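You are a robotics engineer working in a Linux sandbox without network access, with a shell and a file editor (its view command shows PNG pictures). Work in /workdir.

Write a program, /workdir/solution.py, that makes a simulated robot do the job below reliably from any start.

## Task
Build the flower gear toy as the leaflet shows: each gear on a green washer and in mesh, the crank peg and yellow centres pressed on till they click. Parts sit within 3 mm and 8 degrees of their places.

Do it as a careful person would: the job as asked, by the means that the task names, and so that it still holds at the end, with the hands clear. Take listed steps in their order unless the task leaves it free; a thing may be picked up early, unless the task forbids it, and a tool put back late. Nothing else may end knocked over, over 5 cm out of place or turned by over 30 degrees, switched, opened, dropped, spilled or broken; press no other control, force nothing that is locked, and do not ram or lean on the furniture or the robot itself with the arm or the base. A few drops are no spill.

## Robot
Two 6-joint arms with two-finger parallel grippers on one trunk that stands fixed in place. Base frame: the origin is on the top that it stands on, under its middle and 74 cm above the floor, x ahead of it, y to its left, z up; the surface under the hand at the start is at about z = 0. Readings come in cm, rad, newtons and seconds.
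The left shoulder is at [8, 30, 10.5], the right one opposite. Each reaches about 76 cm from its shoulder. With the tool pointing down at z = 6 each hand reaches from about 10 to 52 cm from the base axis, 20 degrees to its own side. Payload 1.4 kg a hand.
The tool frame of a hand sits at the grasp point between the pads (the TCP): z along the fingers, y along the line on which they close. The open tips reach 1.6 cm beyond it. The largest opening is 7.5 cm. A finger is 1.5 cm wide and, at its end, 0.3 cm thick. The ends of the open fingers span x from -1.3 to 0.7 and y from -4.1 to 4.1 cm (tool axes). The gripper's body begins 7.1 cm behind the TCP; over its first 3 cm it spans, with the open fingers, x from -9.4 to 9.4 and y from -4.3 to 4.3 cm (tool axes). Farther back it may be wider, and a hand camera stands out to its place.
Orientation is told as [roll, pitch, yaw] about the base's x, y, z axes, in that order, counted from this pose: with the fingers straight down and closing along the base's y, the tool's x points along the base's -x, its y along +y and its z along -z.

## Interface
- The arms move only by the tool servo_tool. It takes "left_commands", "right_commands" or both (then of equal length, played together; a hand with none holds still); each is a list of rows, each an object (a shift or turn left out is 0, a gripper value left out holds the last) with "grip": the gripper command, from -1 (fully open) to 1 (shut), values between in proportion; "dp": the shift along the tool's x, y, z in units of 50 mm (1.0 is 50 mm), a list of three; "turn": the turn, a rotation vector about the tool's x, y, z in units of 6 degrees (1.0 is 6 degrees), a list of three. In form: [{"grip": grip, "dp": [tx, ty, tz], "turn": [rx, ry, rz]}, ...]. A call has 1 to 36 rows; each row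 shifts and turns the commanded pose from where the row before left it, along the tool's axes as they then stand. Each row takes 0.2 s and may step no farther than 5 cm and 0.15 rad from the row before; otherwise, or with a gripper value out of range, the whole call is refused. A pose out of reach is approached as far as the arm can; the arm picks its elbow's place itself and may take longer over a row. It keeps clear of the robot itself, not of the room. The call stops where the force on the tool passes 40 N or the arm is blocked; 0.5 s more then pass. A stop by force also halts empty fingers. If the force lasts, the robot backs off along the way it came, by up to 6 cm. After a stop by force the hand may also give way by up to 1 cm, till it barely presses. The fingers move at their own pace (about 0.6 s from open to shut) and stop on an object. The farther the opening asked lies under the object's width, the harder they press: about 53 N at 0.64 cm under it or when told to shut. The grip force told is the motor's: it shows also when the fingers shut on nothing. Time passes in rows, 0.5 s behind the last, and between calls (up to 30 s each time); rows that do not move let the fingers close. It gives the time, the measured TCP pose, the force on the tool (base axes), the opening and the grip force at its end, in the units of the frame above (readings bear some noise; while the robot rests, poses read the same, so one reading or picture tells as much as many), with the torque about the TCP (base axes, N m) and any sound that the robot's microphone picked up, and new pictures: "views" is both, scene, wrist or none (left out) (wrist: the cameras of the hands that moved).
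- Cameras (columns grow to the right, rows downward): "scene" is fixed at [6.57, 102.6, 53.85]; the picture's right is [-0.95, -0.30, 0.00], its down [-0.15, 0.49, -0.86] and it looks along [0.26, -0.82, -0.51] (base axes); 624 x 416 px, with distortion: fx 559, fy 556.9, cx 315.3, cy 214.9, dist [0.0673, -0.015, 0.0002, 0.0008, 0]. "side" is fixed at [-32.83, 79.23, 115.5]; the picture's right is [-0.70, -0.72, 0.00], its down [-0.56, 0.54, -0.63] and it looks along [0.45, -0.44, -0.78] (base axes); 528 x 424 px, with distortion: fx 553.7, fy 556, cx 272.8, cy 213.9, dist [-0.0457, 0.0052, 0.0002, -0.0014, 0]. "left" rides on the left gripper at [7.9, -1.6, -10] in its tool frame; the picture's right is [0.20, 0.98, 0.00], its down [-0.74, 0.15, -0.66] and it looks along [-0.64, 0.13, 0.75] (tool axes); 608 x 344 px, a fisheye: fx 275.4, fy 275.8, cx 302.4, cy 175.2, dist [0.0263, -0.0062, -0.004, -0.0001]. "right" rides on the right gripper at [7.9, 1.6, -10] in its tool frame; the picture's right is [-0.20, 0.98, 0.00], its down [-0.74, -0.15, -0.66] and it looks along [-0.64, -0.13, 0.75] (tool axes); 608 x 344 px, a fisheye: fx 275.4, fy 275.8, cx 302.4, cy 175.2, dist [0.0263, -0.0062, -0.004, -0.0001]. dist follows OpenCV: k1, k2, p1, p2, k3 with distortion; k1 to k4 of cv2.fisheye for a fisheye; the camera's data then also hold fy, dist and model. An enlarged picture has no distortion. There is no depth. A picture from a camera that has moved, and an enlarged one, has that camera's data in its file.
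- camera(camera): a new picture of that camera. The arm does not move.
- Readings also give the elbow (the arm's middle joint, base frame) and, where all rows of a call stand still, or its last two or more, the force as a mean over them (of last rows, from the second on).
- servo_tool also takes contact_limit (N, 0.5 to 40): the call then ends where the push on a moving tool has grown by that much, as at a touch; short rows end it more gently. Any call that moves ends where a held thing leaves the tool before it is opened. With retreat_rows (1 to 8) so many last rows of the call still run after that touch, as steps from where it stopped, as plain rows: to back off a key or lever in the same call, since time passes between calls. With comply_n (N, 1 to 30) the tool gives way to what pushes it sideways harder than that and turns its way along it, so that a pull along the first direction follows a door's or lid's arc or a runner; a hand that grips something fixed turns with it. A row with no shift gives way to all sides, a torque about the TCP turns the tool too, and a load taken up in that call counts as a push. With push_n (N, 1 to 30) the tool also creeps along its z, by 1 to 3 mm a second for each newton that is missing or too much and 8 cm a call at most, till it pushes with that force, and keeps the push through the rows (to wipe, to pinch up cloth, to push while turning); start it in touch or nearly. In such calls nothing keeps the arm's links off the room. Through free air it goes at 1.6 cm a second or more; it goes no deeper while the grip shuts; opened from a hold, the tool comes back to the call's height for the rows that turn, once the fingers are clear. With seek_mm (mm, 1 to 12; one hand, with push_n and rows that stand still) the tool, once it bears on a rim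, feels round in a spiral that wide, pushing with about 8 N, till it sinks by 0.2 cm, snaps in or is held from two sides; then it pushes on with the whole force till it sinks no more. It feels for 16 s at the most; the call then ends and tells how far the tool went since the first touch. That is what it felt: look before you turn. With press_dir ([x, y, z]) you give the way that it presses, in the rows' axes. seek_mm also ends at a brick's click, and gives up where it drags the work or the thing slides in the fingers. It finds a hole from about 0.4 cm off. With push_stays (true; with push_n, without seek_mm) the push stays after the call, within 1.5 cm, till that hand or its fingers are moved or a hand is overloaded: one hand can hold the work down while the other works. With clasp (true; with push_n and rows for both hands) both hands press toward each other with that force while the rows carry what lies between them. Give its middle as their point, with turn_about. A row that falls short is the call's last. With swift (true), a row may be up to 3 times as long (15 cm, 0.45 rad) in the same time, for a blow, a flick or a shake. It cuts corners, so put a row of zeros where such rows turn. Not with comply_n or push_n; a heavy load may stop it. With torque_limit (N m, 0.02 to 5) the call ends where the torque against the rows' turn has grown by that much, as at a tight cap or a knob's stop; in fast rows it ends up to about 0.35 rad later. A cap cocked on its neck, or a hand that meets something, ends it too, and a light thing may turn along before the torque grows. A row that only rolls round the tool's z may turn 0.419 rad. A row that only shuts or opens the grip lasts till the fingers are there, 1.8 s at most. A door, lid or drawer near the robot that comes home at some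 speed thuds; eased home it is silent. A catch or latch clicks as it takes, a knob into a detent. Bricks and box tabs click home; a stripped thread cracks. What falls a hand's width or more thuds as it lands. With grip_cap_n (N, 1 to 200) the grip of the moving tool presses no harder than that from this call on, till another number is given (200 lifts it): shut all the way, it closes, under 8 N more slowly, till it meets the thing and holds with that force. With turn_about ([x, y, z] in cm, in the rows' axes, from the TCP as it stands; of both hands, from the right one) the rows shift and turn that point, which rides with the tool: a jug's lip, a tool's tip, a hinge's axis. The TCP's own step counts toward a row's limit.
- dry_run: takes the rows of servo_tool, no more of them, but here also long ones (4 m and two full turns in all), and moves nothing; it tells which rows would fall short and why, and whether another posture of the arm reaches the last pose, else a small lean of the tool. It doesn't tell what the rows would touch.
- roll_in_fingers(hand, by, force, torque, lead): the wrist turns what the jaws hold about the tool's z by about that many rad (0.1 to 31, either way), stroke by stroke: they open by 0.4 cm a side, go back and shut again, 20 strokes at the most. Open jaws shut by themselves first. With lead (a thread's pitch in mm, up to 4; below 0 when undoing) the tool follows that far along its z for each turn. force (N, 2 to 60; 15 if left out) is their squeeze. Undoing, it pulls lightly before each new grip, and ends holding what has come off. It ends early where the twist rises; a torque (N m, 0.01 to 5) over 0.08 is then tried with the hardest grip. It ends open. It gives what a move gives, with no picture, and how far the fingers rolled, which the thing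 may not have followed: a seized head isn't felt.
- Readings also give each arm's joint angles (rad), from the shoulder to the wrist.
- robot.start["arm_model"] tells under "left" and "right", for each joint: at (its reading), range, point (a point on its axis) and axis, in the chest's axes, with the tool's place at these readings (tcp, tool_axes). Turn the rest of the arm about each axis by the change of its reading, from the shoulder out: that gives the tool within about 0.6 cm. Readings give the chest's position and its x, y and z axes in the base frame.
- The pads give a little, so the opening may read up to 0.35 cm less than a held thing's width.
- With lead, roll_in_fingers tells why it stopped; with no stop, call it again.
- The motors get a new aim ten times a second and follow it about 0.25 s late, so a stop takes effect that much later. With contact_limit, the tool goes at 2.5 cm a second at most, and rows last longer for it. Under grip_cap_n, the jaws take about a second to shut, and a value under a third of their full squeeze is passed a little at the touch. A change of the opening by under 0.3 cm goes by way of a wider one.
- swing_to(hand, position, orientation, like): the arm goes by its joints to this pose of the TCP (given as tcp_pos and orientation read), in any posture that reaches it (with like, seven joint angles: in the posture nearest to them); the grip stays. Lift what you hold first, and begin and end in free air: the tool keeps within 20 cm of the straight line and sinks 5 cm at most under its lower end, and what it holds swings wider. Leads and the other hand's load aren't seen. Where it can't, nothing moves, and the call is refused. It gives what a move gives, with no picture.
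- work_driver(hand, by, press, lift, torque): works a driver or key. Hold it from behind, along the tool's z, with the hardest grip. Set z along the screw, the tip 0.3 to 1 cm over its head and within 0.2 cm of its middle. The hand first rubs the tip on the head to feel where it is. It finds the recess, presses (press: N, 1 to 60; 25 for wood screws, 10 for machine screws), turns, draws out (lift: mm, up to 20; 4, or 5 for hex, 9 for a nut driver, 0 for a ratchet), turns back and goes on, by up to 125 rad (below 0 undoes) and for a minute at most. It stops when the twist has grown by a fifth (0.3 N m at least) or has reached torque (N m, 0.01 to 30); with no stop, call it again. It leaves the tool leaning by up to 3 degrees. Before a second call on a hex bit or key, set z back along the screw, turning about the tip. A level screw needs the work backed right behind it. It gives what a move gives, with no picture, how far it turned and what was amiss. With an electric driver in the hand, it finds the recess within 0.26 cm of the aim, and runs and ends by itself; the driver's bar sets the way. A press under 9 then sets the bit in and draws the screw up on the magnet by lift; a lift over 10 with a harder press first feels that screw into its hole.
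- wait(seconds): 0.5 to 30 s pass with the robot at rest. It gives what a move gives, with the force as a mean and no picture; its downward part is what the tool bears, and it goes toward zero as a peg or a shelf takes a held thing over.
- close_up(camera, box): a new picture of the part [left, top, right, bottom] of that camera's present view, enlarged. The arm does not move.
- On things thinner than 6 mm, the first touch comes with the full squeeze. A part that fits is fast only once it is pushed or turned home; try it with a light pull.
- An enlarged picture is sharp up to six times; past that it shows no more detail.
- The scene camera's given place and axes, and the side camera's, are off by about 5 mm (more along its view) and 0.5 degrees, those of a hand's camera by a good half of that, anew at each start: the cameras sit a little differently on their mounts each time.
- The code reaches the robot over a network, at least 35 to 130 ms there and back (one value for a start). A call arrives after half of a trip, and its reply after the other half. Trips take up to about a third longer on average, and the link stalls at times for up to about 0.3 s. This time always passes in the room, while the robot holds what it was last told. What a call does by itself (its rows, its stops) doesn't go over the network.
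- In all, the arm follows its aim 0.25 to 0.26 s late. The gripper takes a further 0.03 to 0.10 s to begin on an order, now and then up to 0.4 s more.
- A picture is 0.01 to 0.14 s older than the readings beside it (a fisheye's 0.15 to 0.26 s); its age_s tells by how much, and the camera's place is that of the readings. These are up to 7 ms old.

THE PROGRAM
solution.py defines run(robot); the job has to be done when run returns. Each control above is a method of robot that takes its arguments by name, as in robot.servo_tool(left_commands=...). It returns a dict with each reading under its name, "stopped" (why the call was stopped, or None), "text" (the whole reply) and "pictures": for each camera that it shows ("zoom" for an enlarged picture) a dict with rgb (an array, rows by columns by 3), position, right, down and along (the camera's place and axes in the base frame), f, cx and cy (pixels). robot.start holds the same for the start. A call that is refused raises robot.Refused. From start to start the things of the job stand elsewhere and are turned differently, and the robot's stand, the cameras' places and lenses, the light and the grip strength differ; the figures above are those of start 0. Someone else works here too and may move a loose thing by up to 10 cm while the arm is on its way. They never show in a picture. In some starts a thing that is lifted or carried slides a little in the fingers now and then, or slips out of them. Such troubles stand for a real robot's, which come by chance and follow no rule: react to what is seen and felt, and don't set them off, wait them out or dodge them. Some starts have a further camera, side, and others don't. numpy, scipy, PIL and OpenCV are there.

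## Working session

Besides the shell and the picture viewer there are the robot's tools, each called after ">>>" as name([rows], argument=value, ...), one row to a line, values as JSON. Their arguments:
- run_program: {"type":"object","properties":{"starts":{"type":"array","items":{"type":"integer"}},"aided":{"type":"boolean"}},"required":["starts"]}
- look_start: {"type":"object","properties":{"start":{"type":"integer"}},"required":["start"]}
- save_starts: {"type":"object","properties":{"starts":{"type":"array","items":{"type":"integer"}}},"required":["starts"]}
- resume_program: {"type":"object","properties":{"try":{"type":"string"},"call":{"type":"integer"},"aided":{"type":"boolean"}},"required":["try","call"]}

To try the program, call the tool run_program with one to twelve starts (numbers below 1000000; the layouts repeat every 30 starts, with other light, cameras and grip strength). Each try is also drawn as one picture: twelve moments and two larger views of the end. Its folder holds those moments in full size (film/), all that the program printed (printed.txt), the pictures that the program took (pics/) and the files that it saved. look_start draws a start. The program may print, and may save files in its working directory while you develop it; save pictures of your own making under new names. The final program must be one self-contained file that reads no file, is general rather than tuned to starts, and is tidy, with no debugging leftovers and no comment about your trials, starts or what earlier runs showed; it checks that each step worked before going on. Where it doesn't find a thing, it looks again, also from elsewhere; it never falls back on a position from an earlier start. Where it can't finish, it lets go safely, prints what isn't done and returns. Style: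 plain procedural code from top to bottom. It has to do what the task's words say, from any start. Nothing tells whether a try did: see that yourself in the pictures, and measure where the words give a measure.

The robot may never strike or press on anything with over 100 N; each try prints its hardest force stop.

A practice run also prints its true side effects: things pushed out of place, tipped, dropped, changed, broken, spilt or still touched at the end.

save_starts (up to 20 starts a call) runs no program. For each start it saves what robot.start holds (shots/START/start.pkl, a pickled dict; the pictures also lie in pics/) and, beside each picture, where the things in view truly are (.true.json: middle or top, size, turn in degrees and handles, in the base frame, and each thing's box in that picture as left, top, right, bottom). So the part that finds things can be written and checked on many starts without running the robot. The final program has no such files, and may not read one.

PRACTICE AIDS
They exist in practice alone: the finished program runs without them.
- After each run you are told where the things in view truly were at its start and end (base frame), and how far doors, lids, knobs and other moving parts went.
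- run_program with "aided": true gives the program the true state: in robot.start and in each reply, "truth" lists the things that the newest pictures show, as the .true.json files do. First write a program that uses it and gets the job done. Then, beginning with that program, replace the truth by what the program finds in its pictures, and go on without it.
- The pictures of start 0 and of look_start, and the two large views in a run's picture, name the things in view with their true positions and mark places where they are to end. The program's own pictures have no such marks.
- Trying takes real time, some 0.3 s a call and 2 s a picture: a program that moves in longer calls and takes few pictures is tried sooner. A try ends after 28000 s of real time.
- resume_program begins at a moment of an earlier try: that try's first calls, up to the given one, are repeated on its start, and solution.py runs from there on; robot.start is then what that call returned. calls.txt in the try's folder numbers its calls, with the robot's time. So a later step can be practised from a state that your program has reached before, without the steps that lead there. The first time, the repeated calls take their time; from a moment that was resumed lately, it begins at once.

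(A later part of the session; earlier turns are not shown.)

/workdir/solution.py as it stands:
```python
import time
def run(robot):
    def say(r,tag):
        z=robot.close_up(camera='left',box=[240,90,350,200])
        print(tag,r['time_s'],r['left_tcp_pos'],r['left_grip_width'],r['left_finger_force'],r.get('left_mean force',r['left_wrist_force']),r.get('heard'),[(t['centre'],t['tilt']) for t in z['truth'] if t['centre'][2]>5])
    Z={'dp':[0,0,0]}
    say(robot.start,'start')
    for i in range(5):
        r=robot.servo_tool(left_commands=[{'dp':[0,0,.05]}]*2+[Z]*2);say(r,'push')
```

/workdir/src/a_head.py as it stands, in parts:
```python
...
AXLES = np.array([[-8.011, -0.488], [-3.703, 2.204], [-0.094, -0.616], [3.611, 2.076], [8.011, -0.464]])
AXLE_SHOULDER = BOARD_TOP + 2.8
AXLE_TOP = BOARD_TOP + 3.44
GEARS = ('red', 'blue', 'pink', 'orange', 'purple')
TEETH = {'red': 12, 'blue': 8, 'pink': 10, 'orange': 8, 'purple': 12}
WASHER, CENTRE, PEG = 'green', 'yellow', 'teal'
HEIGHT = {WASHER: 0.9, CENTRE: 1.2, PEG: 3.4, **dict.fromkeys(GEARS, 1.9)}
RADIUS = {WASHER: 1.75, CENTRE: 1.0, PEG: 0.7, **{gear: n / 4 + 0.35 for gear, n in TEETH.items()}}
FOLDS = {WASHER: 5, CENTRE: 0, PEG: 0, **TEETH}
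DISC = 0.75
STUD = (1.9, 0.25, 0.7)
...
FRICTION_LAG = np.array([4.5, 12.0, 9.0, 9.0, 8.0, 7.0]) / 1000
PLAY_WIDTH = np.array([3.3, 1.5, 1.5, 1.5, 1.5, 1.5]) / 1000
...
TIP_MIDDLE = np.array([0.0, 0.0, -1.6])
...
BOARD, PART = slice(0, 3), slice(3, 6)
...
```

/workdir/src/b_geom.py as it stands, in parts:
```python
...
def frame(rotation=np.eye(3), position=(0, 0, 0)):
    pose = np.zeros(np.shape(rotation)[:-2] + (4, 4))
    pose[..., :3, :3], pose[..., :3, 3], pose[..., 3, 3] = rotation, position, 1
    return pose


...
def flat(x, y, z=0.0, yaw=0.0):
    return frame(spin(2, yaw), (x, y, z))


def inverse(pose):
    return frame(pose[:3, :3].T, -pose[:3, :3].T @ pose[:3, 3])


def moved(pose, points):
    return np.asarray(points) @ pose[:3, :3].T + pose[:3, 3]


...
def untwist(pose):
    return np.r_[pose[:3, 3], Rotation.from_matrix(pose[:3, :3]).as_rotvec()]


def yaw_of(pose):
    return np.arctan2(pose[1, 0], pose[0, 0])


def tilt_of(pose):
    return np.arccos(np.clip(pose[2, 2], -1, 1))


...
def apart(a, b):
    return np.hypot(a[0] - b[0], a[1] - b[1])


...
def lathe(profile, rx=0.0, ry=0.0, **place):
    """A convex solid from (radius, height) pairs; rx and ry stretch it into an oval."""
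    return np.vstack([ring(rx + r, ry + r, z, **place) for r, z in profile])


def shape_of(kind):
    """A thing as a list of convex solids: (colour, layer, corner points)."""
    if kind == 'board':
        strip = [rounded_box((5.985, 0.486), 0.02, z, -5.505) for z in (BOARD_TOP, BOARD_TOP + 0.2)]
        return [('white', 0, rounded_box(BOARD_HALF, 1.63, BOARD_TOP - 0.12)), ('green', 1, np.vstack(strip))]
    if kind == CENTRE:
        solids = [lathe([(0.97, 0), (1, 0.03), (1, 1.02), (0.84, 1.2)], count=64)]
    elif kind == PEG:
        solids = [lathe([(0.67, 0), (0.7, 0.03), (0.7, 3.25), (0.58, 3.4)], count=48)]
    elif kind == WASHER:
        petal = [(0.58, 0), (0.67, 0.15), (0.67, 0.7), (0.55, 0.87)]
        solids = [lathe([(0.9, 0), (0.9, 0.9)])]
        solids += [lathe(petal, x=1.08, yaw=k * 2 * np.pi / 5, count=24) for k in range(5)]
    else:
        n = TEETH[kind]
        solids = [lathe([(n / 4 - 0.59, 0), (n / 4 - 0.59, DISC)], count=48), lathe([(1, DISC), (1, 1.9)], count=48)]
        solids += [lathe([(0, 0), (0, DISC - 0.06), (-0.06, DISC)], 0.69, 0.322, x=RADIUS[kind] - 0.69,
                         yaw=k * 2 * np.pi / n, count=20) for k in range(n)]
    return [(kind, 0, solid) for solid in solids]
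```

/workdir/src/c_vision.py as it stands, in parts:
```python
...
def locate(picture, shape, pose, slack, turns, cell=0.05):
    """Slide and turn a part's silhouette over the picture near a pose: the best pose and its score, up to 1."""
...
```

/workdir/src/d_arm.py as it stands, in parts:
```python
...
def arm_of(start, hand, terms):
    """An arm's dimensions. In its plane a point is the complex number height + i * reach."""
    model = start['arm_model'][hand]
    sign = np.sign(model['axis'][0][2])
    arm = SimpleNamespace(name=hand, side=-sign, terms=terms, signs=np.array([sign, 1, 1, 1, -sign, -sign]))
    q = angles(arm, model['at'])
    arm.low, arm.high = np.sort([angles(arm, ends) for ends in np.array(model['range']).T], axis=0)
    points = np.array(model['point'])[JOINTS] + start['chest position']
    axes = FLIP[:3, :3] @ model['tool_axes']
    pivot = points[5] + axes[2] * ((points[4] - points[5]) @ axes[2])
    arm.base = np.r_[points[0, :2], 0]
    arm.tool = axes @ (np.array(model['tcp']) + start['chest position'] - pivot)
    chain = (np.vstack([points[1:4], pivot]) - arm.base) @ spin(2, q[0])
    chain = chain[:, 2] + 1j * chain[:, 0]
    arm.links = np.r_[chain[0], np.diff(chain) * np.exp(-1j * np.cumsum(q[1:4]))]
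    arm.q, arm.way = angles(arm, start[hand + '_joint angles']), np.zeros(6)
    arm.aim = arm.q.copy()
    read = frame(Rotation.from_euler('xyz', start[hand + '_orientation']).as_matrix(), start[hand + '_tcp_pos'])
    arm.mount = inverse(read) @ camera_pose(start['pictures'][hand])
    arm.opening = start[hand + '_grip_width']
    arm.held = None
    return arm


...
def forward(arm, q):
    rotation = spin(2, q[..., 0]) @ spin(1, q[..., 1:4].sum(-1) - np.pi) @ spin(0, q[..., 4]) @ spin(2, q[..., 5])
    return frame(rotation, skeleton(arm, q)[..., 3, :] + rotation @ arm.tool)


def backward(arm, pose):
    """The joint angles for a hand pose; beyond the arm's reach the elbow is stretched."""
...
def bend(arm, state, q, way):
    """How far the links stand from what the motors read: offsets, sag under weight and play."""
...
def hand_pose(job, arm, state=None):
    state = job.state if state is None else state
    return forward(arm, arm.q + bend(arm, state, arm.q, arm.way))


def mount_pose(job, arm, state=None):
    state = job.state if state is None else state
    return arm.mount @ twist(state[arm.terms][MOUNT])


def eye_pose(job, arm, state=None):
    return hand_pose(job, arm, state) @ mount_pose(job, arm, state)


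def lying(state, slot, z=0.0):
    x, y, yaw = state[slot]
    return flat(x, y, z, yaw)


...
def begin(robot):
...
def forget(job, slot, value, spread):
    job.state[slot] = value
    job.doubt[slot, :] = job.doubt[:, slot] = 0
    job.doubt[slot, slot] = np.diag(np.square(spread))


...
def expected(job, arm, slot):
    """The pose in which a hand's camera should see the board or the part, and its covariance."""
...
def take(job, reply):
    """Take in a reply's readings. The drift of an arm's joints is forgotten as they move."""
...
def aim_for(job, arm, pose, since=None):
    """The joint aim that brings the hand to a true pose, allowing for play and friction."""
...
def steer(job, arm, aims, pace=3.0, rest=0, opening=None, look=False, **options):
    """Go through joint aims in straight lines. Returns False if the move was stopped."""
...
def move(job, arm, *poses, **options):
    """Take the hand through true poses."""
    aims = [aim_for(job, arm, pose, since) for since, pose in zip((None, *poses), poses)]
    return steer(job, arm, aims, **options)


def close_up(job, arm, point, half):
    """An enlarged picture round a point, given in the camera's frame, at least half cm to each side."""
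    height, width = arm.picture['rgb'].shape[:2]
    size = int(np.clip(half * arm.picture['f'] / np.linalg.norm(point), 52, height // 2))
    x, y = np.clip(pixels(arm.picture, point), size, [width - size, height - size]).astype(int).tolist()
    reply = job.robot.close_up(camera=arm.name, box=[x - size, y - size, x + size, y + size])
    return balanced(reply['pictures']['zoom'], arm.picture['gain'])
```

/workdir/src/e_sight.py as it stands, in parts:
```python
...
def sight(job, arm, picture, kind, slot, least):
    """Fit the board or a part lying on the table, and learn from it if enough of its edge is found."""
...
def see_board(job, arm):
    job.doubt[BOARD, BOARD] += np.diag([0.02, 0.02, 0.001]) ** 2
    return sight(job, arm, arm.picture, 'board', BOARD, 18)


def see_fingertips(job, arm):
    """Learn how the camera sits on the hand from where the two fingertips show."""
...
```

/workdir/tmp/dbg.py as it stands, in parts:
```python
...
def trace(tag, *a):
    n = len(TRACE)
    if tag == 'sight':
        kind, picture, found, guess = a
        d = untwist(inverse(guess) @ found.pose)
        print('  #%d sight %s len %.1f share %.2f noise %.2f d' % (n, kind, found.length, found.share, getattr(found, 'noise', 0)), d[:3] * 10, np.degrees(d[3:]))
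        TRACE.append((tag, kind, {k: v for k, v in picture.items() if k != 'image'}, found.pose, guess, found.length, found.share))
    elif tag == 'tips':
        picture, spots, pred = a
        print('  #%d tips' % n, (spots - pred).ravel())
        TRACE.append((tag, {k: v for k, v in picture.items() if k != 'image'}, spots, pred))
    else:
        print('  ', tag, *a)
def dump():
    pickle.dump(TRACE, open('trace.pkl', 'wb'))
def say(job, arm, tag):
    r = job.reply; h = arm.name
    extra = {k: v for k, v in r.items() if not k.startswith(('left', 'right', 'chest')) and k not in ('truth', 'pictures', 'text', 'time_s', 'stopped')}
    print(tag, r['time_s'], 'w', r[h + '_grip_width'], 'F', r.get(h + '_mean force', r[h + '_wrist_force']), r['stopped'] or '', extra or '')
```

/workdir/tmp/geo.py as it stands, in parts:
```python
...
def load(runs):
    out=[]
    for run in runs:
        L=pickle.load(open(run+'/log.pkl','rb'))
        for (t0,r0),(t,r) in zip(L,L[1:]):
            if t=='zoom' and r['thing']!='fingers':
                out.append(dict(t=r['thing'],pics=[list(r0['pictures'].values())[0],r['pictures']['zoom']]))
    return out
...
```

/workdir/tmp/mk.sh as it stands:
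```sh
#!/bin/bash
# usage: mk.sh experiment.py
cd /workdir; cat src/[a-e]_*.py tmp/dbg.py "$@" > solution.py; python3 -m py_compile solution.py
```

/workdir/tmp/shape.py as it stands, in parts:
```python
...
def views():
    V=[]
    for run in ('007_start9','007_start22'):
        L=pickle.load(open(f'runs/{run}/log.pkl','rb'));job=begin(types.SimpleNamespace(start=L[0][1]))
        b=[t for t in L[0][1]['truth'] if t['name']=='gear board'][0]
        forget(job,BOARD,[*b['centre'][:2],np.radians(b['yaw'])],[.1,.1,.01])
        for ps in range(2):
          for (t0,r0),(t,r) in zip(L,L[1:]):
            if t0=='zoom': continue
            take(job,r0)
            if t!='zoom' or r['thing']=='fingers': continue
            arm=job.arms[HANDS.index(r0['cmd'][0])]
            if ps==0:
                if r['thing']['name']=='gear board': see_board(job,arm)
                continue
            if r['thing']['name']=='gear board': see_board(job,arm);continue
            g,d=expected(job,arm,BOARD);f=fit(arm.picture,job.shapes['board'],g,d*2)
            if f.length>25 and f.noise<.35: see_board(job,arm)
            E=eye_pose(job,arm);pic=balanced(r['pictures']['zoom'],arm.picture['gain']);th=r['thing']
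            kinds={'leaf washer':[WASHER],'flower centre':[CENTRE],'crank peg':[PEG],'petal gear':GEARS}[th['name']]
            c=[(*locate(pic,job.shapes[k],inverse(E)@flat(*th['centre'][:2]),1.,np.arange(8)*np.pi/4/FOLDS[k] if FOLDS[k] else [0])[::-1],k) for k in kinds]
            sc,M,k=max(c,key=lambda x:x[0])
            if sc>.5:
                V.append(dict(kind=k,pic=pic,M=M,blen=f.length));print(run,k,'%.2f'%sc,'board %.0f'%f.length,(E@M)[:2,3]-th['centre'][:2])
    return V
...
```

View /workdir/tmp/a.png

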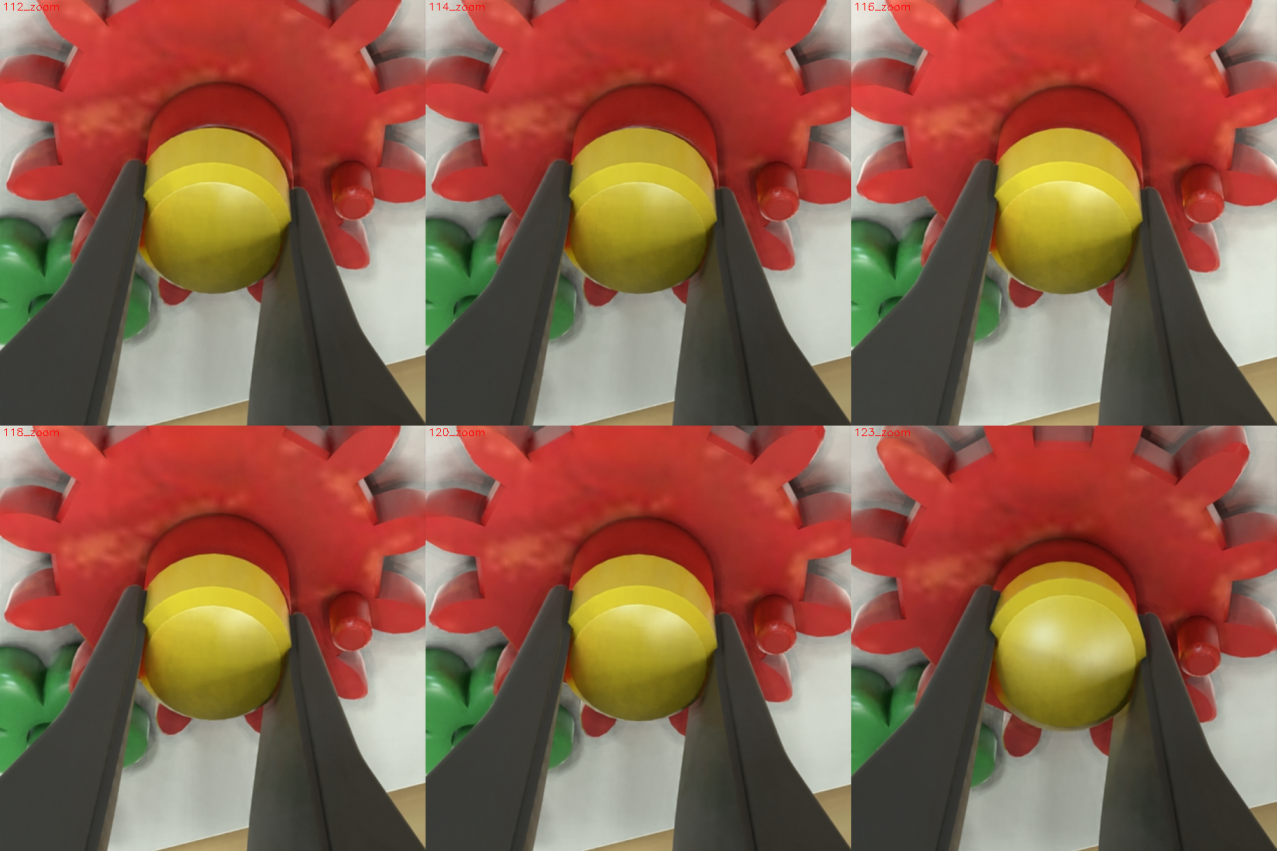

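```bash
cd /workdir; ls runs/013_start9/pics/*.png | tail -4; ls runs/01[45]_start9/pics/*.png | tail -22; ls runs/013_start9/film; cat tmp/sheet.py; python3 tmp/sheet.py tmp/a.png 2 $(ls runs/013_start9/pics/*.png | tail -1) $(ls runs/014_start9/pics/*.png | tail -1) $(ls runs/015_start9/pics/*.png | tail -1)  runs/013_start9/pics/072_left.png
```

```text
runs/013_start9/pics/111_zoom.png
runs/013_start9/pics/114_left.png
runs/013_start9/pics/115_zoom.png
runs/013_start9/pics/119_left.png
runs/014_start9/pics/110_left.png
runs/014_start9/pics/120_zoom.png
runs/014_start9/pics/122_left.png
runs/014_start9/pics/123_left.png
runs/014_start9/pics/126_left.png
runs/015_start9/pics/111_left.png
runs/015_start9/pics/112_zoom.png
runs/015_start9/pics/114_zoom.png
runs/015_start9/pics/116_zoom.png
runs/015_start9/pics/118_zoom.png
runs/015_start9/pics/120_zoom.png
runs/015_start9/pics/123_zoom.png
00_0s.png
01_16s.png
02_30s.png
03_42s.png
04_54s.png
05_65s.png
06_84s.png
07_98s.png
08_125s.png
09_140s.png
10_158s.png
11_182s.png
import cv2,sys,numpy as np
out,cols=sys.argv[1],int(sys.argv[2])
ims=[cv2.imread(f) for f in sys.argv[3:]]
H=max(i.shape[0] for i in ims);W=max(i.shape[1] for i in ims)
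cs=[]
for f,i in zip(sys.argv[3:],ims):
    c=np.zeros((H,W,3),np.uint8);c[:i.shape[0],:i.shape[1]]=i
    cv2.putText(c,f.split('/')[-1][:-4],(3,14),0,.5,(0,0,255),1);cs.append(c)
while len(cs)%cols: cs.append(np.zeros_like(cs[0]))
cv2.imwrite(out,np.vstack([np.hstack(cs[i:i+cols]) for i in range(0,len(cs),cols)]))
```

View /workdir/tmp/a.png

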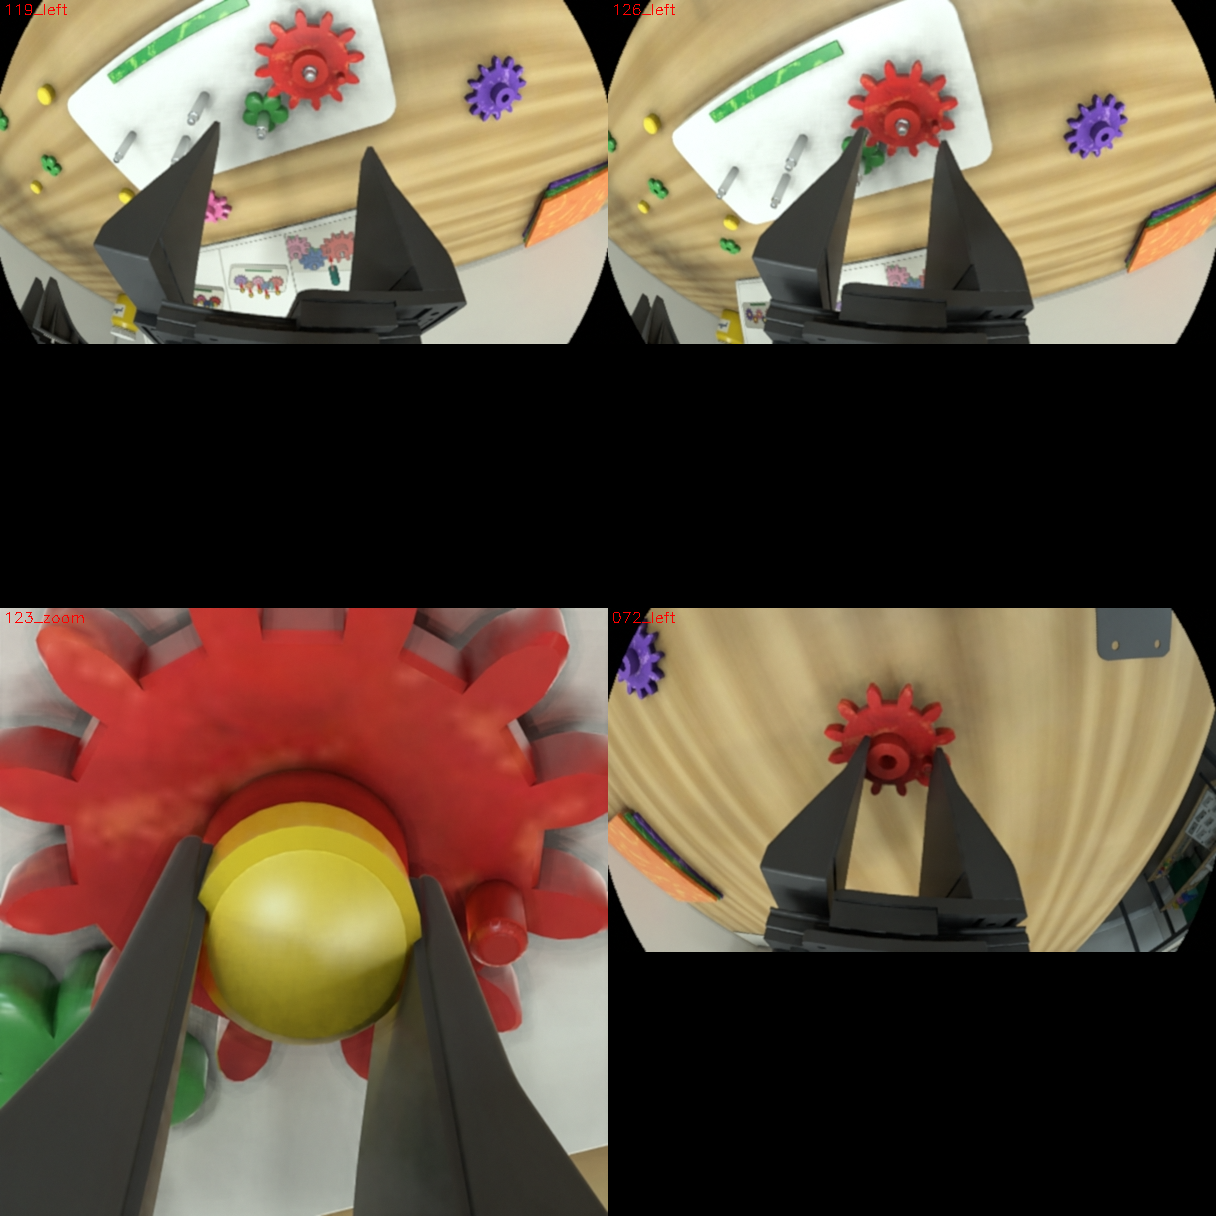

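```bash
cd /workdir; python3 - <<'E'
import re
s=open('src/b_geom.py').read()
a=s.index("    if kind == CENTRE:"); 
s=s[:a]+'''    if kind == CENTRE:
        solids = [lathe([(0.835, 0), (1, 0.165), (1, 1.005), (0.853, 1.2)], count=64)]
    elif kind == PEG:
        solids = [lathe([(0.58, 0), (0.7, 0.12), (0.7, 3.28), (0.6, 3.38)], count=48)]
    elif kind == WASHER:
        petal = [(-0.2, 0), (0, 0.2), (0, 0.758), (-0.036, 0.836), (-0.119, 0.87)]
        solids = [lathe([(0.8, 0), (0.8, 0.8)])]
        solids += [lathe(petal, 0.7, 0.669, x=1.042, yaw=k * 2 * np.pi / 5, count=24) for k in range(5)]
    else:
        n = TEETH[kind]
        tooth = [(-0.08, 0), (0, 0.08), (0, DISC - 0.05), (-0.05, DISC)]
        solids = [lathe([(n / 4 - 0.59, 0), (n / 4 - 0.59, DISC)], count=48), lathe([(1, DISC), (1, 1.9)], count=48)]
        solids += [lathe(tooth, 0.71, 0.329, x=RADIUS[kind] - 0.71, yaw=k * 2 * np.pi / n, count=20) for k in range(n)]
    return [(kind, 0, solid) for solid in solids]


'''
open('src/b_geom.py','w').write(s)
s=open('src/a_head.py').read()
s=s.replace("n / 4 + 0.35","n / 4 + 0.39").replace("DISC = 0.75","DISC = 0.8")
open('src/a_head.py','w').write(s)
s=open('src/d_arm.py').read()
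s=s.replace("    arm.aim = arm.q.copy()\n","    arm.aim = arm.q.copy()\n    arm.lag = np.array([-FRICTION_LAG, FRICTION_LAG])\n")
s=s.replace('''def close_up(job''','''def descent(job, arm, pose):
    """The way each joint turns as the hand sinks to a pose, the readings there, and the aim that gives them."""
    true = backward(arm, pose)
    way = np.where(true - backward(arm, frame(position=(0, 0, 1)) @ pose) < -1e-3, -1, 1)
    reading = true - bend(arm, job.state, true - bend(arm, job.state, true, way), way)
    return way, reading, reading + np.where(way > 0, arm.lag[1], arm.lag[0])


def settle(job, arm, pose, via=(), **options):
    """Come down to a pose so that every joint arrives from a known side, and learn how far each one lags."""
    way, reading, aim = descent(job, arm, pose)
    before = descent(job, arm, frame(position=(0, 0, 0.3)) @ pose)[1] - way * (FRICTION_LAG + 2 * PLAY_WIDTH + 0.003)
    aims = [aim_for(job, arm, spot, since) for since, spot in zip((None, *via), via)]
    if not steer(job, arm, [*aims, before, before, before, aim], **{'rest': 2, **options}):
        return False
    arm.way = way.astype(float)
    arm.lag[(way + 1) // 2, range(6)] = np.clip(aim - arm.q, -0.04, 0.04)
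    trace('settle', way, (aim - arm.q) * 1e3, (reading - arm.q) * 1e3)
    return True


def sink(job, arm, pose, **options):
    """Go on downwards from a pose that the hand has settled at."""
    return steer(job, arm, [descent(job, arm, pose)[2]], **options)


def close_up(job''')
open('src/d_arm.py','w').write(s)
E
cat > tmp/x2.py <<'E'
exec_dummy = 0
WIDTH = {WASHER: 3.2, CENTRE: 2.0, PEG: 1.4, **dict.fromkeys(GEARS, 2.0)}
def hand_at(p, yaw):
    return flat(*p, yaw) @ frame(position=-TIP_MIDDLE)
def heading(arm, p): return np.arctan2(p[1] - arm.base[1], p[0] - arm.base[0])
def sync(job, arm, pose):
    aim = aim_for(job, arm, pose); M = forward(arm, aim)
    take(job, job.robot.swing_to(hand=arm.name, position=M[:3, 3].tolist(), orientation=Rotation.from_matrix(M[:3, :3]).as_euler('xyz').tolist()))
    arm.aim = aim
def up(job, arm, z=9):
    M = hand_pose(job, arm); M[2, 3] = max(M[2, 3], z + 1.6); return M
def calibrate(job, arm):
    B = lying(job.state, BOARD); c = B[:3, 3]; az = heading(arm, c)
    for k, (dy, z, op) in enumerate(((0, 11, 7), (-1, 9, 3), (1, 8, 7))):
        f = np.array([np.cos(az + dy), np.sin(az + dy), 0])
        move(job, arm, hand_at(c - f * 3 + [0, 0, z], az + dy), opening=op, look=True, rest=1)
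        see_board(job, arm)
        if k < 2: print('tips ok', see_fingertips(job, arm))
def turns_of(kind): return np.arange(8) * np.pi / 4 / FOLDS[kind] if FOLDS[kind] else [0]
def blob(job, arm, kind, p):
    E = eye_pose(job, arm)
    pose, score = locate(arm.picture, job.shapes[kind], inverse(E) @ flat(*p[:2]), 4, turns_of(kind), .1)
    print('   locate', score, (E @ pose)[:2, 3]); return E @ pose
def tipz(job, arm): return moved(hand_pose(job, arm), TIP_MIDDLE)[2]
def in_hand(job, arm, guess, doubt, zoom=True):
    kind = arm.held
    pic = close_up(job, arm, moved(guess, [0, 0, HEIGHT[kind] / 2]), max(RADIUS[kind], HEIGHT[kind] / 3) + .6) if zoom else arm.picture
    loose = fit(pic, job.shapes[kind], guess, np.diag([.15, .15, .4, .02, .02, .1]) ** 2)
    found = fit(pic, job.shapes[kind], guess, doubt); trace('sight', kind, pic, found, guess)
    G = mount_pose(job, arm) @ found.pose
    print('   in hand', 'zoom' if zoom else 'fish', G[:3, 3], np.degrees(untwist(G)[3:]), 'loose', (mount_pose(job, arm) @ loose.pose)[:3, 3])
    return found.pose
def pick(job, arm, kind, p, dyaw=0):
    yaw = heading(arm, p) + dyaw; f = np.array([np.cos(yaw), np.sin(yaw), 0]); p = np.r_[p[:2], 0]
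    settle(job, arm, hand_at(p - f * 1 + [0, 0, HEIGHT[kind] + 1.5], yaw), via=[up(job, arm), hand_at(p - f * 1 + [0, 0, 9], yaw)], opening=WIDTH[kind] + 2.4, look=True, rest=0)
    P = blob(job, arm, kind, p)
    forget(job, PART, [*P[:2, 3], yaw_of(P)], [.3, .3, .08]); sight(job, arm, arm.picture, kind, PART, 2)
    at = lambda z: hand_at([*job.state[3:5], z], yaw) @ flat(0, 0)
    settle(job, arm, at(.6), via=[at(HEIGHT[kind] + 1)], look=True, rest=0); sight(job, arm, arm.picture, kind, PART, 2)
    settle(job, arm, at(.6))
    for z in (.2, -.1, -.4, -.7):
        sink(job, arm, at(z), rest=2); say(job, arm, '   cmd %.2f tip %.2f' % (z, tipz(job, arm)))
    steer(job, arm, [], opening=0, rest=6, grip_cap_n=20); say(job, arm, 'closed tip %.2f' % tipz(job, arm)); assert arm.opening > 1
    steer(job, arm, [], opening=0, rest=2, grip_cap_n=200); say(job, arm, 'closed'); 
    guess, doubt = expected(job, arm, PART); arm.held = kind
    G = mount_pose(job, arm) @ guess; print('   grasp', G[:3, 3], np.degrees(untwist(G)[3:]))
    G[1, 3] = 0; G[2, 3] = -1.6; guess = inverse(mount_pose(job, arm)) @ G
    move(job, arm, at(3), pace=1, look=True); say(job, arm, 'lifted')
    in_hand(job, arm, guess, np.diag([.2, .15, .005, .01, .01, .1]) ** 2, False)
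    arm.grip = in_hand(job, arm, guess, np.diag([.2, .15, .005, .01, .01, .1]) ** 2)
def held_in_board(job, arm):
    return inverse(lying(job.state, BOARD)) @ eye_pose(job, arm) @ arm.grip
def hand_for(job, arm, spot, yaw):
    G = mount_pose(job, arm) @ arm.grip
    return flat(*moved(lying(job.state, BOARD), spot), yaw + yaw_of(G)) @ inverse(G)
def report(job, arm, tag, xy):
    H = held_in_board(job, arm); say(job, arm, '%s err %s z %.2f tilt %.1f' % (tag, (H[:2, 3] - xy) * 10, H[2, 3], np.degrees(tilt_of(H))))
    return apart(H[:2, 3], xy)
def place(job, arm, i, offs):
    xy = AXLES[i]; yaw = heading(arm, moved(lying(job.state, BOARD), [*xy, 0]))
    settle(job, arm, hand_for(job, arm, [*xy, AXLE_TOP + .5], yaw), via=[up(job, arm), hand_for(job, arm, [*xy, 9], yaw)], look=True, rest=0)
    see_board(job, arm); in_hand(job, arm, arm.grip, np.diag([.1, .1, .005, .01, .01, .05]) ** 2, False); arm.grip = in_hand(job, arm, arm.grip, np.diag([.1, .1, .005, .01, .01, .05]) ** 2); report(job, arm, 'over', xy)
    for off in offs:
        to = xy + off
        for k in range(2):
            settle(job, arm, hand_for(job, arm, [*to, AXLE_TOP + .2], yaw), look=k == 0, rest=2 * k)
            if k == 0: see_board(job, arm)
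            report(job, arm, 'align', xy)
        sink(job, arm, hand_for(job, arm, [*to, AXLE_SHOULDER], yaw), pace=.3, look=True); report(job, arm, 'down', xy); see_board(job, arm); report(job, arm, 'seen', xy)
        if held_in_board(job, arm)[2, 3] < AXLE_TOP - .2: break
    for z in (4.6, 4, 3, 2, 1):
        sink(job, arm, hand_for(job, arm, [*to, z], yaw), pace=.5, rest=2); report(job, arm, 'press %.1f' % z, xy)
        if job.reply.get('heard'): break
    steer(job, arm, [], look=True); see_board(job, arm); report(job, arm, 'seen', xy); in_hand(job, arm, arm.grip, np.diag([.1, .1, .1, .05, .05, .05]) ** 2)
    move(job, arm, hand_for(job, arm, [*to, AXLE_SHOULDER + .6], yaw), rest=2); report(job, arm, 'pull', xy)
    steer(job, arm, [], opening=3.4, rest=4); arm.held = None; say(job, arm, 'opened')
    move(job, arm, up(job, arm, 7), pace=1.5, look=True)
    print('   truth', [(t['name'], moved(inverse(lying(job.state, BOARD)), t['centre']), t['tilt']) for t in job.reply['truth'] if t['centre'][2] > 3])
def run(robot):
    job = begin(robot); T = robot.start['truth']; b = [t for t in T if t['name'] == 'gear board'][0]
    forget(job, BOARD, [*b['centre'][:2], np.radians(b['yaw'])], [.1, .1, .01])
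    L, R = job.arms
    caps = sorted({tuple(t['centre']) for t in T if t['name'] == 'flower centre' and t['centre'][0] < 40 and apart(t['centre'], R.base) > 21 and t['centre'][1] < -9}, key=lambda c: c[1])
    try:
        sync(job, R, hand_at([30, -30, 11], 0)); calibrate(job, R)
        for c, i, offs in zip(caps, (4, 3), ([[0, 0]], [[.22, 0], [.17, 0], [.12, 0], [.07, 0], [0, 0]])):
            pick(job, R, CENTRE, c); place(job, R, i, offs)
    finally:
        dump()
E
sed -i "s/    if tag == 'sight':/    if tag == 'settle':\n        print('    lag', a[1].round(1), 'res', a[2].round(1))\n    elif tag == 'sight':/" tmp/dbg.py; bash tmp/mk.sh tmp/x2.py
```

```text
(no output)
```

>>> run_program(starts=[9,22], aided=true)

```text
start 9: the program crashed; ended at 31 s after 14 calls; force stops 0; side effects: none; picture: runs/016_start9/film.png
truly, at the start (base frame, cm): gear board middle [32.0, 6.0, 2.9], turned -90.0 degrees; leaf washer middle [17.3, 10.9, 0.5], turned 120.0 degrees; petal gear middle [22.3, 41.2, 1.0], turned 146.0 degrees; leaf washer middle [29.9, -19.8, 0.5], turned 112.0 degrees; petal gear middle [7.0, 11.1, 1.0], turned -15.0 degrees; leaf washer middle [43.0, -17.6, 0.5], turned 119.0 degrees; petal gear middle [44.1, -2.9, 1.0], turned 96.0 degrees; leaf washer middle [45.4, 11.7, 0.5], turned 138.0 degrees; petal gear middle [13.8, 22.7, 1.0], turned 151.0 degrees; leaf washer middle [20.2, -22.2, 0.5], turned 121.0 degrees; petal gear middle [39.7, 29.2, 1.0], turned -26.0 degrees; flower centre middle [15.7, -2.3, 0.6], turned 35.0 degrees; flower centre middle [23.4, -10.3, 0.6], turned 24.0 degrees; flower centre middle [38.7, -11.9, 0.6], turned -23.0 degrees; flower centre middle [31.0, -28.0, 0.6], turned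 -70.0 degrees; crank peg middle [16.1, 3.5, 1.7], turned -6.0 degrees
truly, at the end (base frame, cm): gear board middle [32.0, 6.0, 2.9], turned -90.0 degrees; leaf washer middle [17.3, 10.9, 0.5], turned 120.0 degrees; petal gear middle [22.3, 41.2, 1.0], turned 146.0 degrees; leaf washer middle [29.9, -19.8, 0.5], turned 112.0 degrees; petal gear middle [7.0, 11.1, 1.0], turned -15.0 degrees; leaf washer middle [43.0, -17.6, 0.5], turned 119.0 degrees; petal gear middle [44.1, -2.9, 1.0], turned 96.0 degrees; leaf washer middle [45.4, 11.7, 0.5], turned 138.0 degrees; petal gear middle [13.8, 22.7, 1.0], turned 151.0 degrees; leaf washer middle [20.2, -22.2, 0.5], turned 121.0 degrees; petal gear middle [39.7, 29.2, 1.0], turned -26.0 degrees; flower centre middle [15.7, -2.3, 0.6], turned 35.0 degrees; flower centre middle [23.4, -10.3, 0.6], turned 24.0 degrees; flower centre middle [38.7, -11.9, 0.6], turned -23.0 degrees; flower centre middle [31.0, -28.0, 0.6], turned -70.0 degrees; crank peg middle [16.1, 3.5, 1.7], turned -6.0 degrees
  #0 sight board len 99.9 share 0.88 noise 0.20 d [11.44  4.45  1.57] [-1.82 -1.78 -1.09]
  #1 tips [-13.56  -5.42 -14.17  -3.32]
tips ok True
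  #2 sight board len 105.7 share 0.92 noise 0.20 d [ 0.12 -1.55  0.4 ] [-0.01 -0.09 -0.58]
  #3 tips [ 4.74 -3.36  2.36 -4.  ]
tips ok True
  #4 sight board len 83.4 share 0.72 noise 0.21 d [2.66 4.05 1.22] [ 0.67  0.17 -0.51]
    lag [ 146.6  127.4 -128.1    6.7    4.6  -40.3] res [ 142.1  115.4 -137.1   15.7   -3.4  -47.3]
   locate 0.46147429943084717 [ 30.4 -27.7]
  #5 sight yellow len 3.6 share 0.44 noise 0.56 d [-0.12  0.55 -0.59] [-0.    0.11 -0.01]
    lag [ 137.2  122.  -140.8   22.2    0.9  -39.6] res [  97.2   82.  -100.8   15.5   -3.6    0.4]
  #6 sight yellow len 0.0 share 0.00 noise 0.00 d [0. 0. 0.] [0. 0. 0.]
    lag [ 137.2  122.  -142.8   28.7   -0.7  -43.2] res [  97.2   82.  -102.8    6.5   -1.6   -3.6]
   cmd 0.20 tip 0.16 23.2 w 4.39 F [0.73, -0.27, 1.29]  
   cmd -0.10 tip -0.09 24.4 w 4.39 F [0.12, -0.32, 1.35]  
   cmd -0.40 tip -0.37 25.6 w 4.39 F [-0.03, -0.32, 3.19]  
   cmd -0.70 tip -0.41 26.9 w 4.39 F [0.7, -0.48, 6.14]  
closed tip -0.43 31.1 w 0.02 F [-0.32, -0.32, 4.57]  
Traceback (most recent call last):
  File "solution.py", line 744, in run
    pick(job, R, CENTRE, c); place(job, R, i, offs)
    ~~~~^^^^^^^^^^^^^^^^^^^
  File "solution.py", line 700, in pick
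    steer(job, arm, [], opening=0, rest=6, grip_cap_n=20); say(job, arm, 'closed tip %.2f' % tipz(job, arm)); assert arm.opening > 1
                                                                                                                     ^^^^^^^^^^^^^^^
AssertionError

start 22: the program crashed; ended at 30 s after 14 calls; force stops 0; side effects: none; picture: runs/016_start22/film.png
truly, at the start (base frame, cm): gear board middle [31.0, 8.6, 2.9], turned -86.0 degrees; leaf washer middle [46.5, 13.1, 0.5], turned -153.0 degrees; petal gear middle [28.2, 32.3, 1.0], turned 72.0 degrees; leaf washer middle [26.7, -16.3, 0.5], turned -23.0 degrees; petal gear middle [17.4, 25.3, 1.0], turned -118.0 degrees; leaf washer middle [44.9, -2.8, 0.5], turned 125.0 degrees; petal gear middle [24.3, 49.3, 1.0], turned 106.0 degrees; leaf washer middle [9.0, -2.9, 0.5], turned 16.0 degrees; petal gear middle [42.4, 30.8, 1.0], turned 27.0 degrees; leaf washer middle [45.9, -19.1, 0.5], turned -156.0 degrees; petal gear middle [9.1, 45.2, 1.0], turned -36.0 degrees; flower centre middle [36.3, -18.2, 0.6], turned 150.0 degrees; flower centre middle [28.5, -9.8, 0.6], turned -5.0 degrees; flower centre middle [11.4, -18.2, 0.6], turned 92.0 degrees; flower centre middle [20.4, -11.0, 0.6], turned -33.0 degrees; flower centre middle [19.5, -5.0, 0.6], turned 89.0 degrees
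truly, at the end (base frame, cm): gear board middle [31.0, 8.6, 2.9], turned -86.0 degrees; leaf washer middle [46.5, 13.1, 0.5], turned -153.0 degrees; petal gear middle [28.2, 32.3, 1.0], turned 72.0 degrees; leaf washer middle [26.7, -16.3, 0.5], turned -23.0 degrees; petal gear middle [17.4, 25.3, 1.0], turned -118.0 degrees; leaf washer middle [44.9, -2.8, 0.5], turned 125.0 degrees; petal gear middle [24.3, 49.3, 1.0], turned 106.0 degrees; leaf washer middle [9.0, -2.9, 0.5], turned 16.0 degrees; petal gear middle [42.4, 30.8, 1.0], turned 27.0 degrees; leaf washer middle [45.9, -19.1, 0.5], turned -156.0 degrees; petal gear middle [9.1, 45.2, 1.0], turned -36.0 degrees; flower centre middle [36.3, -18.2, 0.6], turned 150.0 degrees; flower centre middle [28.5, -9.8, 0.6], turned -5.0 degrees; flower centre middle [11.4, -18.2, 0.6], turned 92.0 degrees; flower centre middle [20.4, -11.0, 0.6], turned -33.0 degrees; flower centre middle [19.5, -5.0, 0.6], turned 89.0 degrees
  #0 sight board len 99.9 share 0.88 noise 0.20 d [16.37  3.91 -6.22] [-2.64 -1.86 -2.84]
  #1 tips [-16.68  -5.25   2.22 -15.36]
tips ok True
  #2 sight board len 102.7 share 0.89 noise 0.20 d [-3.89 -1.93  0.98] [-0.51 -0.07  0.02]
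  #3 tips [  8.74 -11.16   1.96  -6.53]
tips ok True
  #4 sight board len 80.7 share 0.70 noise 0.20 d [3.19 2.4  0.23] [ 0.76 -0.21 -0.09]
    lag [ 145.7  171.7 -214.1   55.4    2.4  -12.3] res [ 141.2  159.7 -223.1   64.4   -5.6  -19.3]
   locate 0.37486153841018677 [ 36. -18.]
  #5 sight yellow len 3.8 share 0.46 noise 0.29 d [-0.93  0.01 -0.53] [-0.03  0.08  0.38]
    lag [ 137.1  168.6 -239.7   74.8    2.5  -14.7] res [  97.1  128.6 -199.7   34.8    0.2   -2.4]
  #6 sight yellow len 0.0 share 0.00 noise 0.00 d [0. 0. 0.] [0. 0. 0.]
    lag [ 140.1  168.6 -239.8   77.8    3.7  -15.1] res [ 100.1  128.6 -199.8   37.8    1.2   -0.4]
   cmd 0.20 tip -0.01 22.8 w 4.41 F [-0.39, -0.29, 0.89]  
   cmd -0.10 tip -0.18 24.0 w 4.41 F [0.69, -0.09, 1.18]  
   cmd -0.40 tip -0.25 25.2 w 4.41 F [0.05, -0.66, 4.5]  
   cmd -0.70 tip -0.30 26.4 w 4.41 F [0.71, -0.42, 6.16]  
closed tip -0.32 30.4 w 0.01 F [1.52, -0.72, 5.91]  
Traceback (most recent call last):
  File "solution.py", line 744, in run
    pick(job, R, CENTRE, c); place(job, R, i, offs)
    ~~~~^^^^^^^^^^^^^^^^^^^
  File "solution.py", line 700, in pick
    steer(job, arm, [], opening=0, rest=6, grip_cap_n=20); say(job, arm, 'closed tip %.2f' % tipz(job, arm)); assert arm.opening > 1
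                                                                                                                     ^^^^^^^^^^^^^^^
AssertionError
```

```bash
cd /workdir; ls -la --time-style=full-iso runs/016*/ | head -40
```

```text
runs/016_start22/:
total 6332
drwxr-xr-x  4 agent agent    4096 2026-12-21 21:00:42.344500750 +0000 .
drwxr-xr-x 19 agent agent    4096 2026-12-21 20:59:53.876499079 +0000 ..
-rw-r--r--  1 agent agent     274 1970-01-01 00:00:00.000000000 +0000 calls.txt
drwxr-xr-x  2 agent agent    4096 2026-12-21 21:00:42.320500749 +0000 film
-rw-r--r--  1 agent agent 1054305 1970-01-01 00:00:00.000000000 +0000 film.png
drwxr-xr-x  2 agent agent    4096 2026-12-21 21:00:25.044202281 +0000 pics
-rw-r--r--  1 agent agent    1858 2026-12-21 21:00:33.852500457 +0000 printed.txt
-rw-r--r--  1 agent agent   36874 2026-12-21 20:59:53.887292241 +0000 solution.py
-rw-r--r--  1 agent agent 5360700 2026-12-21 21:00:33.852500457 +0000 trace.pkl

runs/016_start9/:
total 6288
drwxr-xr-x  4 agent agent    4096 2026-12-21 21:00:44.516500825 +0000 .
drwxr-xr-x 19 agent agent    4096 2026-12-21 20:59:53.876499079 +0000 ..
-rw-r--r--  1 agent agent     274 1970-01-01 00:00:00.000000000 +0000 calls.txt
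drwxr-xr-x  2 agent agent    4096 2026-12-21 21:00:44.500500824 +0000 film
-rw-r--r--  1 agent agent 1011682 1970-01-01 00:00:00.000000000 +0000 film.png
drwxr-xr-x  2 agent agent    4096 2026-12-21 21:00:26.557888230 +0000 pics
-rw-r--r--  1 agent agent    1856 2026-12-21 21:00:35.896500528 +0000 printed.txt
-rw-r--r--  1 agent agent   36874 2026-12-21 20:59:53.448066336 +0000 solution.py
-rw-r--r--  1 agent agent 5360700 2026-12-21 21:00:35.893565148 +0000 trace.pkl
```

View /workdir/runs/016_start9/film.png

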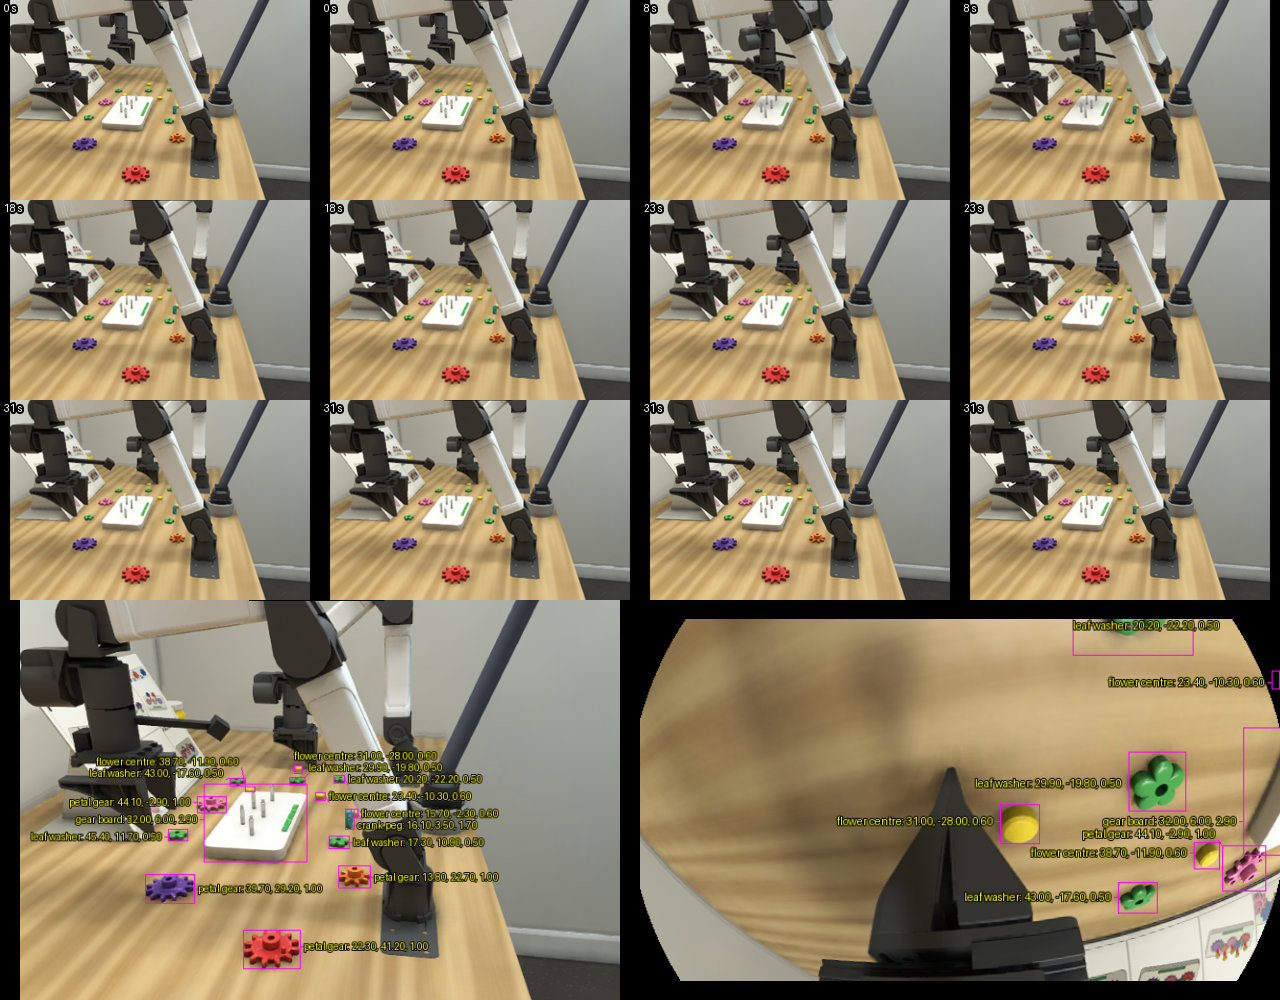

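```bash
cd /workdir; cat runs/016_start9/calls.txt; python3 - <<'E'
import sys,pickle;sys.path.insert(0,'tmp')
from tr import *
st=pickle.load(open('shots/9/start.pkl','rb'))
job=begin(SimpleNamespace(start=st));R=job.arms[1]
print(R.low,R.high,R.q,R.signs)
def hand_at(p, yaw):
    return flat(*p, yaw) @ frame(position=-TIP_MIDDLE)
c=np.array([32,6,0.]);az=np.arctan2(36,26)
for dy,z in ((0,11),(-1,9),(1,8)):
    f=np.array([np.cos(az+dy),np.sin(az+dy),0]);print(backward(R,hand_at(c-3*f+[0,0,z],az+dy)).round(2))
print(backward(R,hand_at([30,-28,9],.08)).round(2))
E
```

```text
1 1.2 s swing_to
2 4.0 s servo_tool
3 4.6 s close_up
4 7.5 s servo_tool
5 7.9 s close_up
6 12.2 s servo_tool
7 17.8 s servo_tool
8 20.1 s servo_tool
9 22.0 s servo_tool
10 23.2 s servo_tool
11 24.4 s servo_tool
12 25.6 s servo_tool
13 26.9 s servo_tool
14 31.1 s servo_tool
[-2.58309    -1.53589     0.03491    -1.53589    -1.53589367 -2.05949   ] [3.01942    2.05949    3.05433    1.53589    1.53588633 2.05949   ] [ 0.009       0.452       1.272       1.45        0.01079633 -0.012     ] [ 1.  1.  1.  1. -1. -1.]
[ 0.95  0.88  0.55  1.71 -0.   -0.  ]
[ 0.92  0.78  0.82  1.54 -0.   -0.97]
[ 0.97  0.77  0.88  1.49 -0.    0.97]
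[ 0.08  0.05  1.85  1.24 -0.   -0.  ]
```

```bash
cd /workdir; python3 - <<'E'
s=open('tmp/x2.py').read()
s=s.replace("c = B[:3, 3]; az = heading(arm, c)","c = moved(B, [5, -2, 0]); az = heading(arm, c)").replace("((0, 11, 7), (-1, 9, 3), (1, 8, 7))","((0, 9, 7), (-1, 9, 3), (1, 8, 7))")
s=s.replace("        see_board(job, arm)\n        if k < 2","        see_board(job, arm); say(job, arm, 'cal %s' % ((arm.aim - arm.q) * 1e3))\n        if k < 2")
s=s.replace("[*xy, 9]","[*xy, 7.5]").replace("def up(job, arm, z=9)","def up(job, arm, z=7.5)")
open('tmp/x2.py','w').write(s)
E
bash tmp/mk.sh tmp/x2.py
```

```text
(no output)
```

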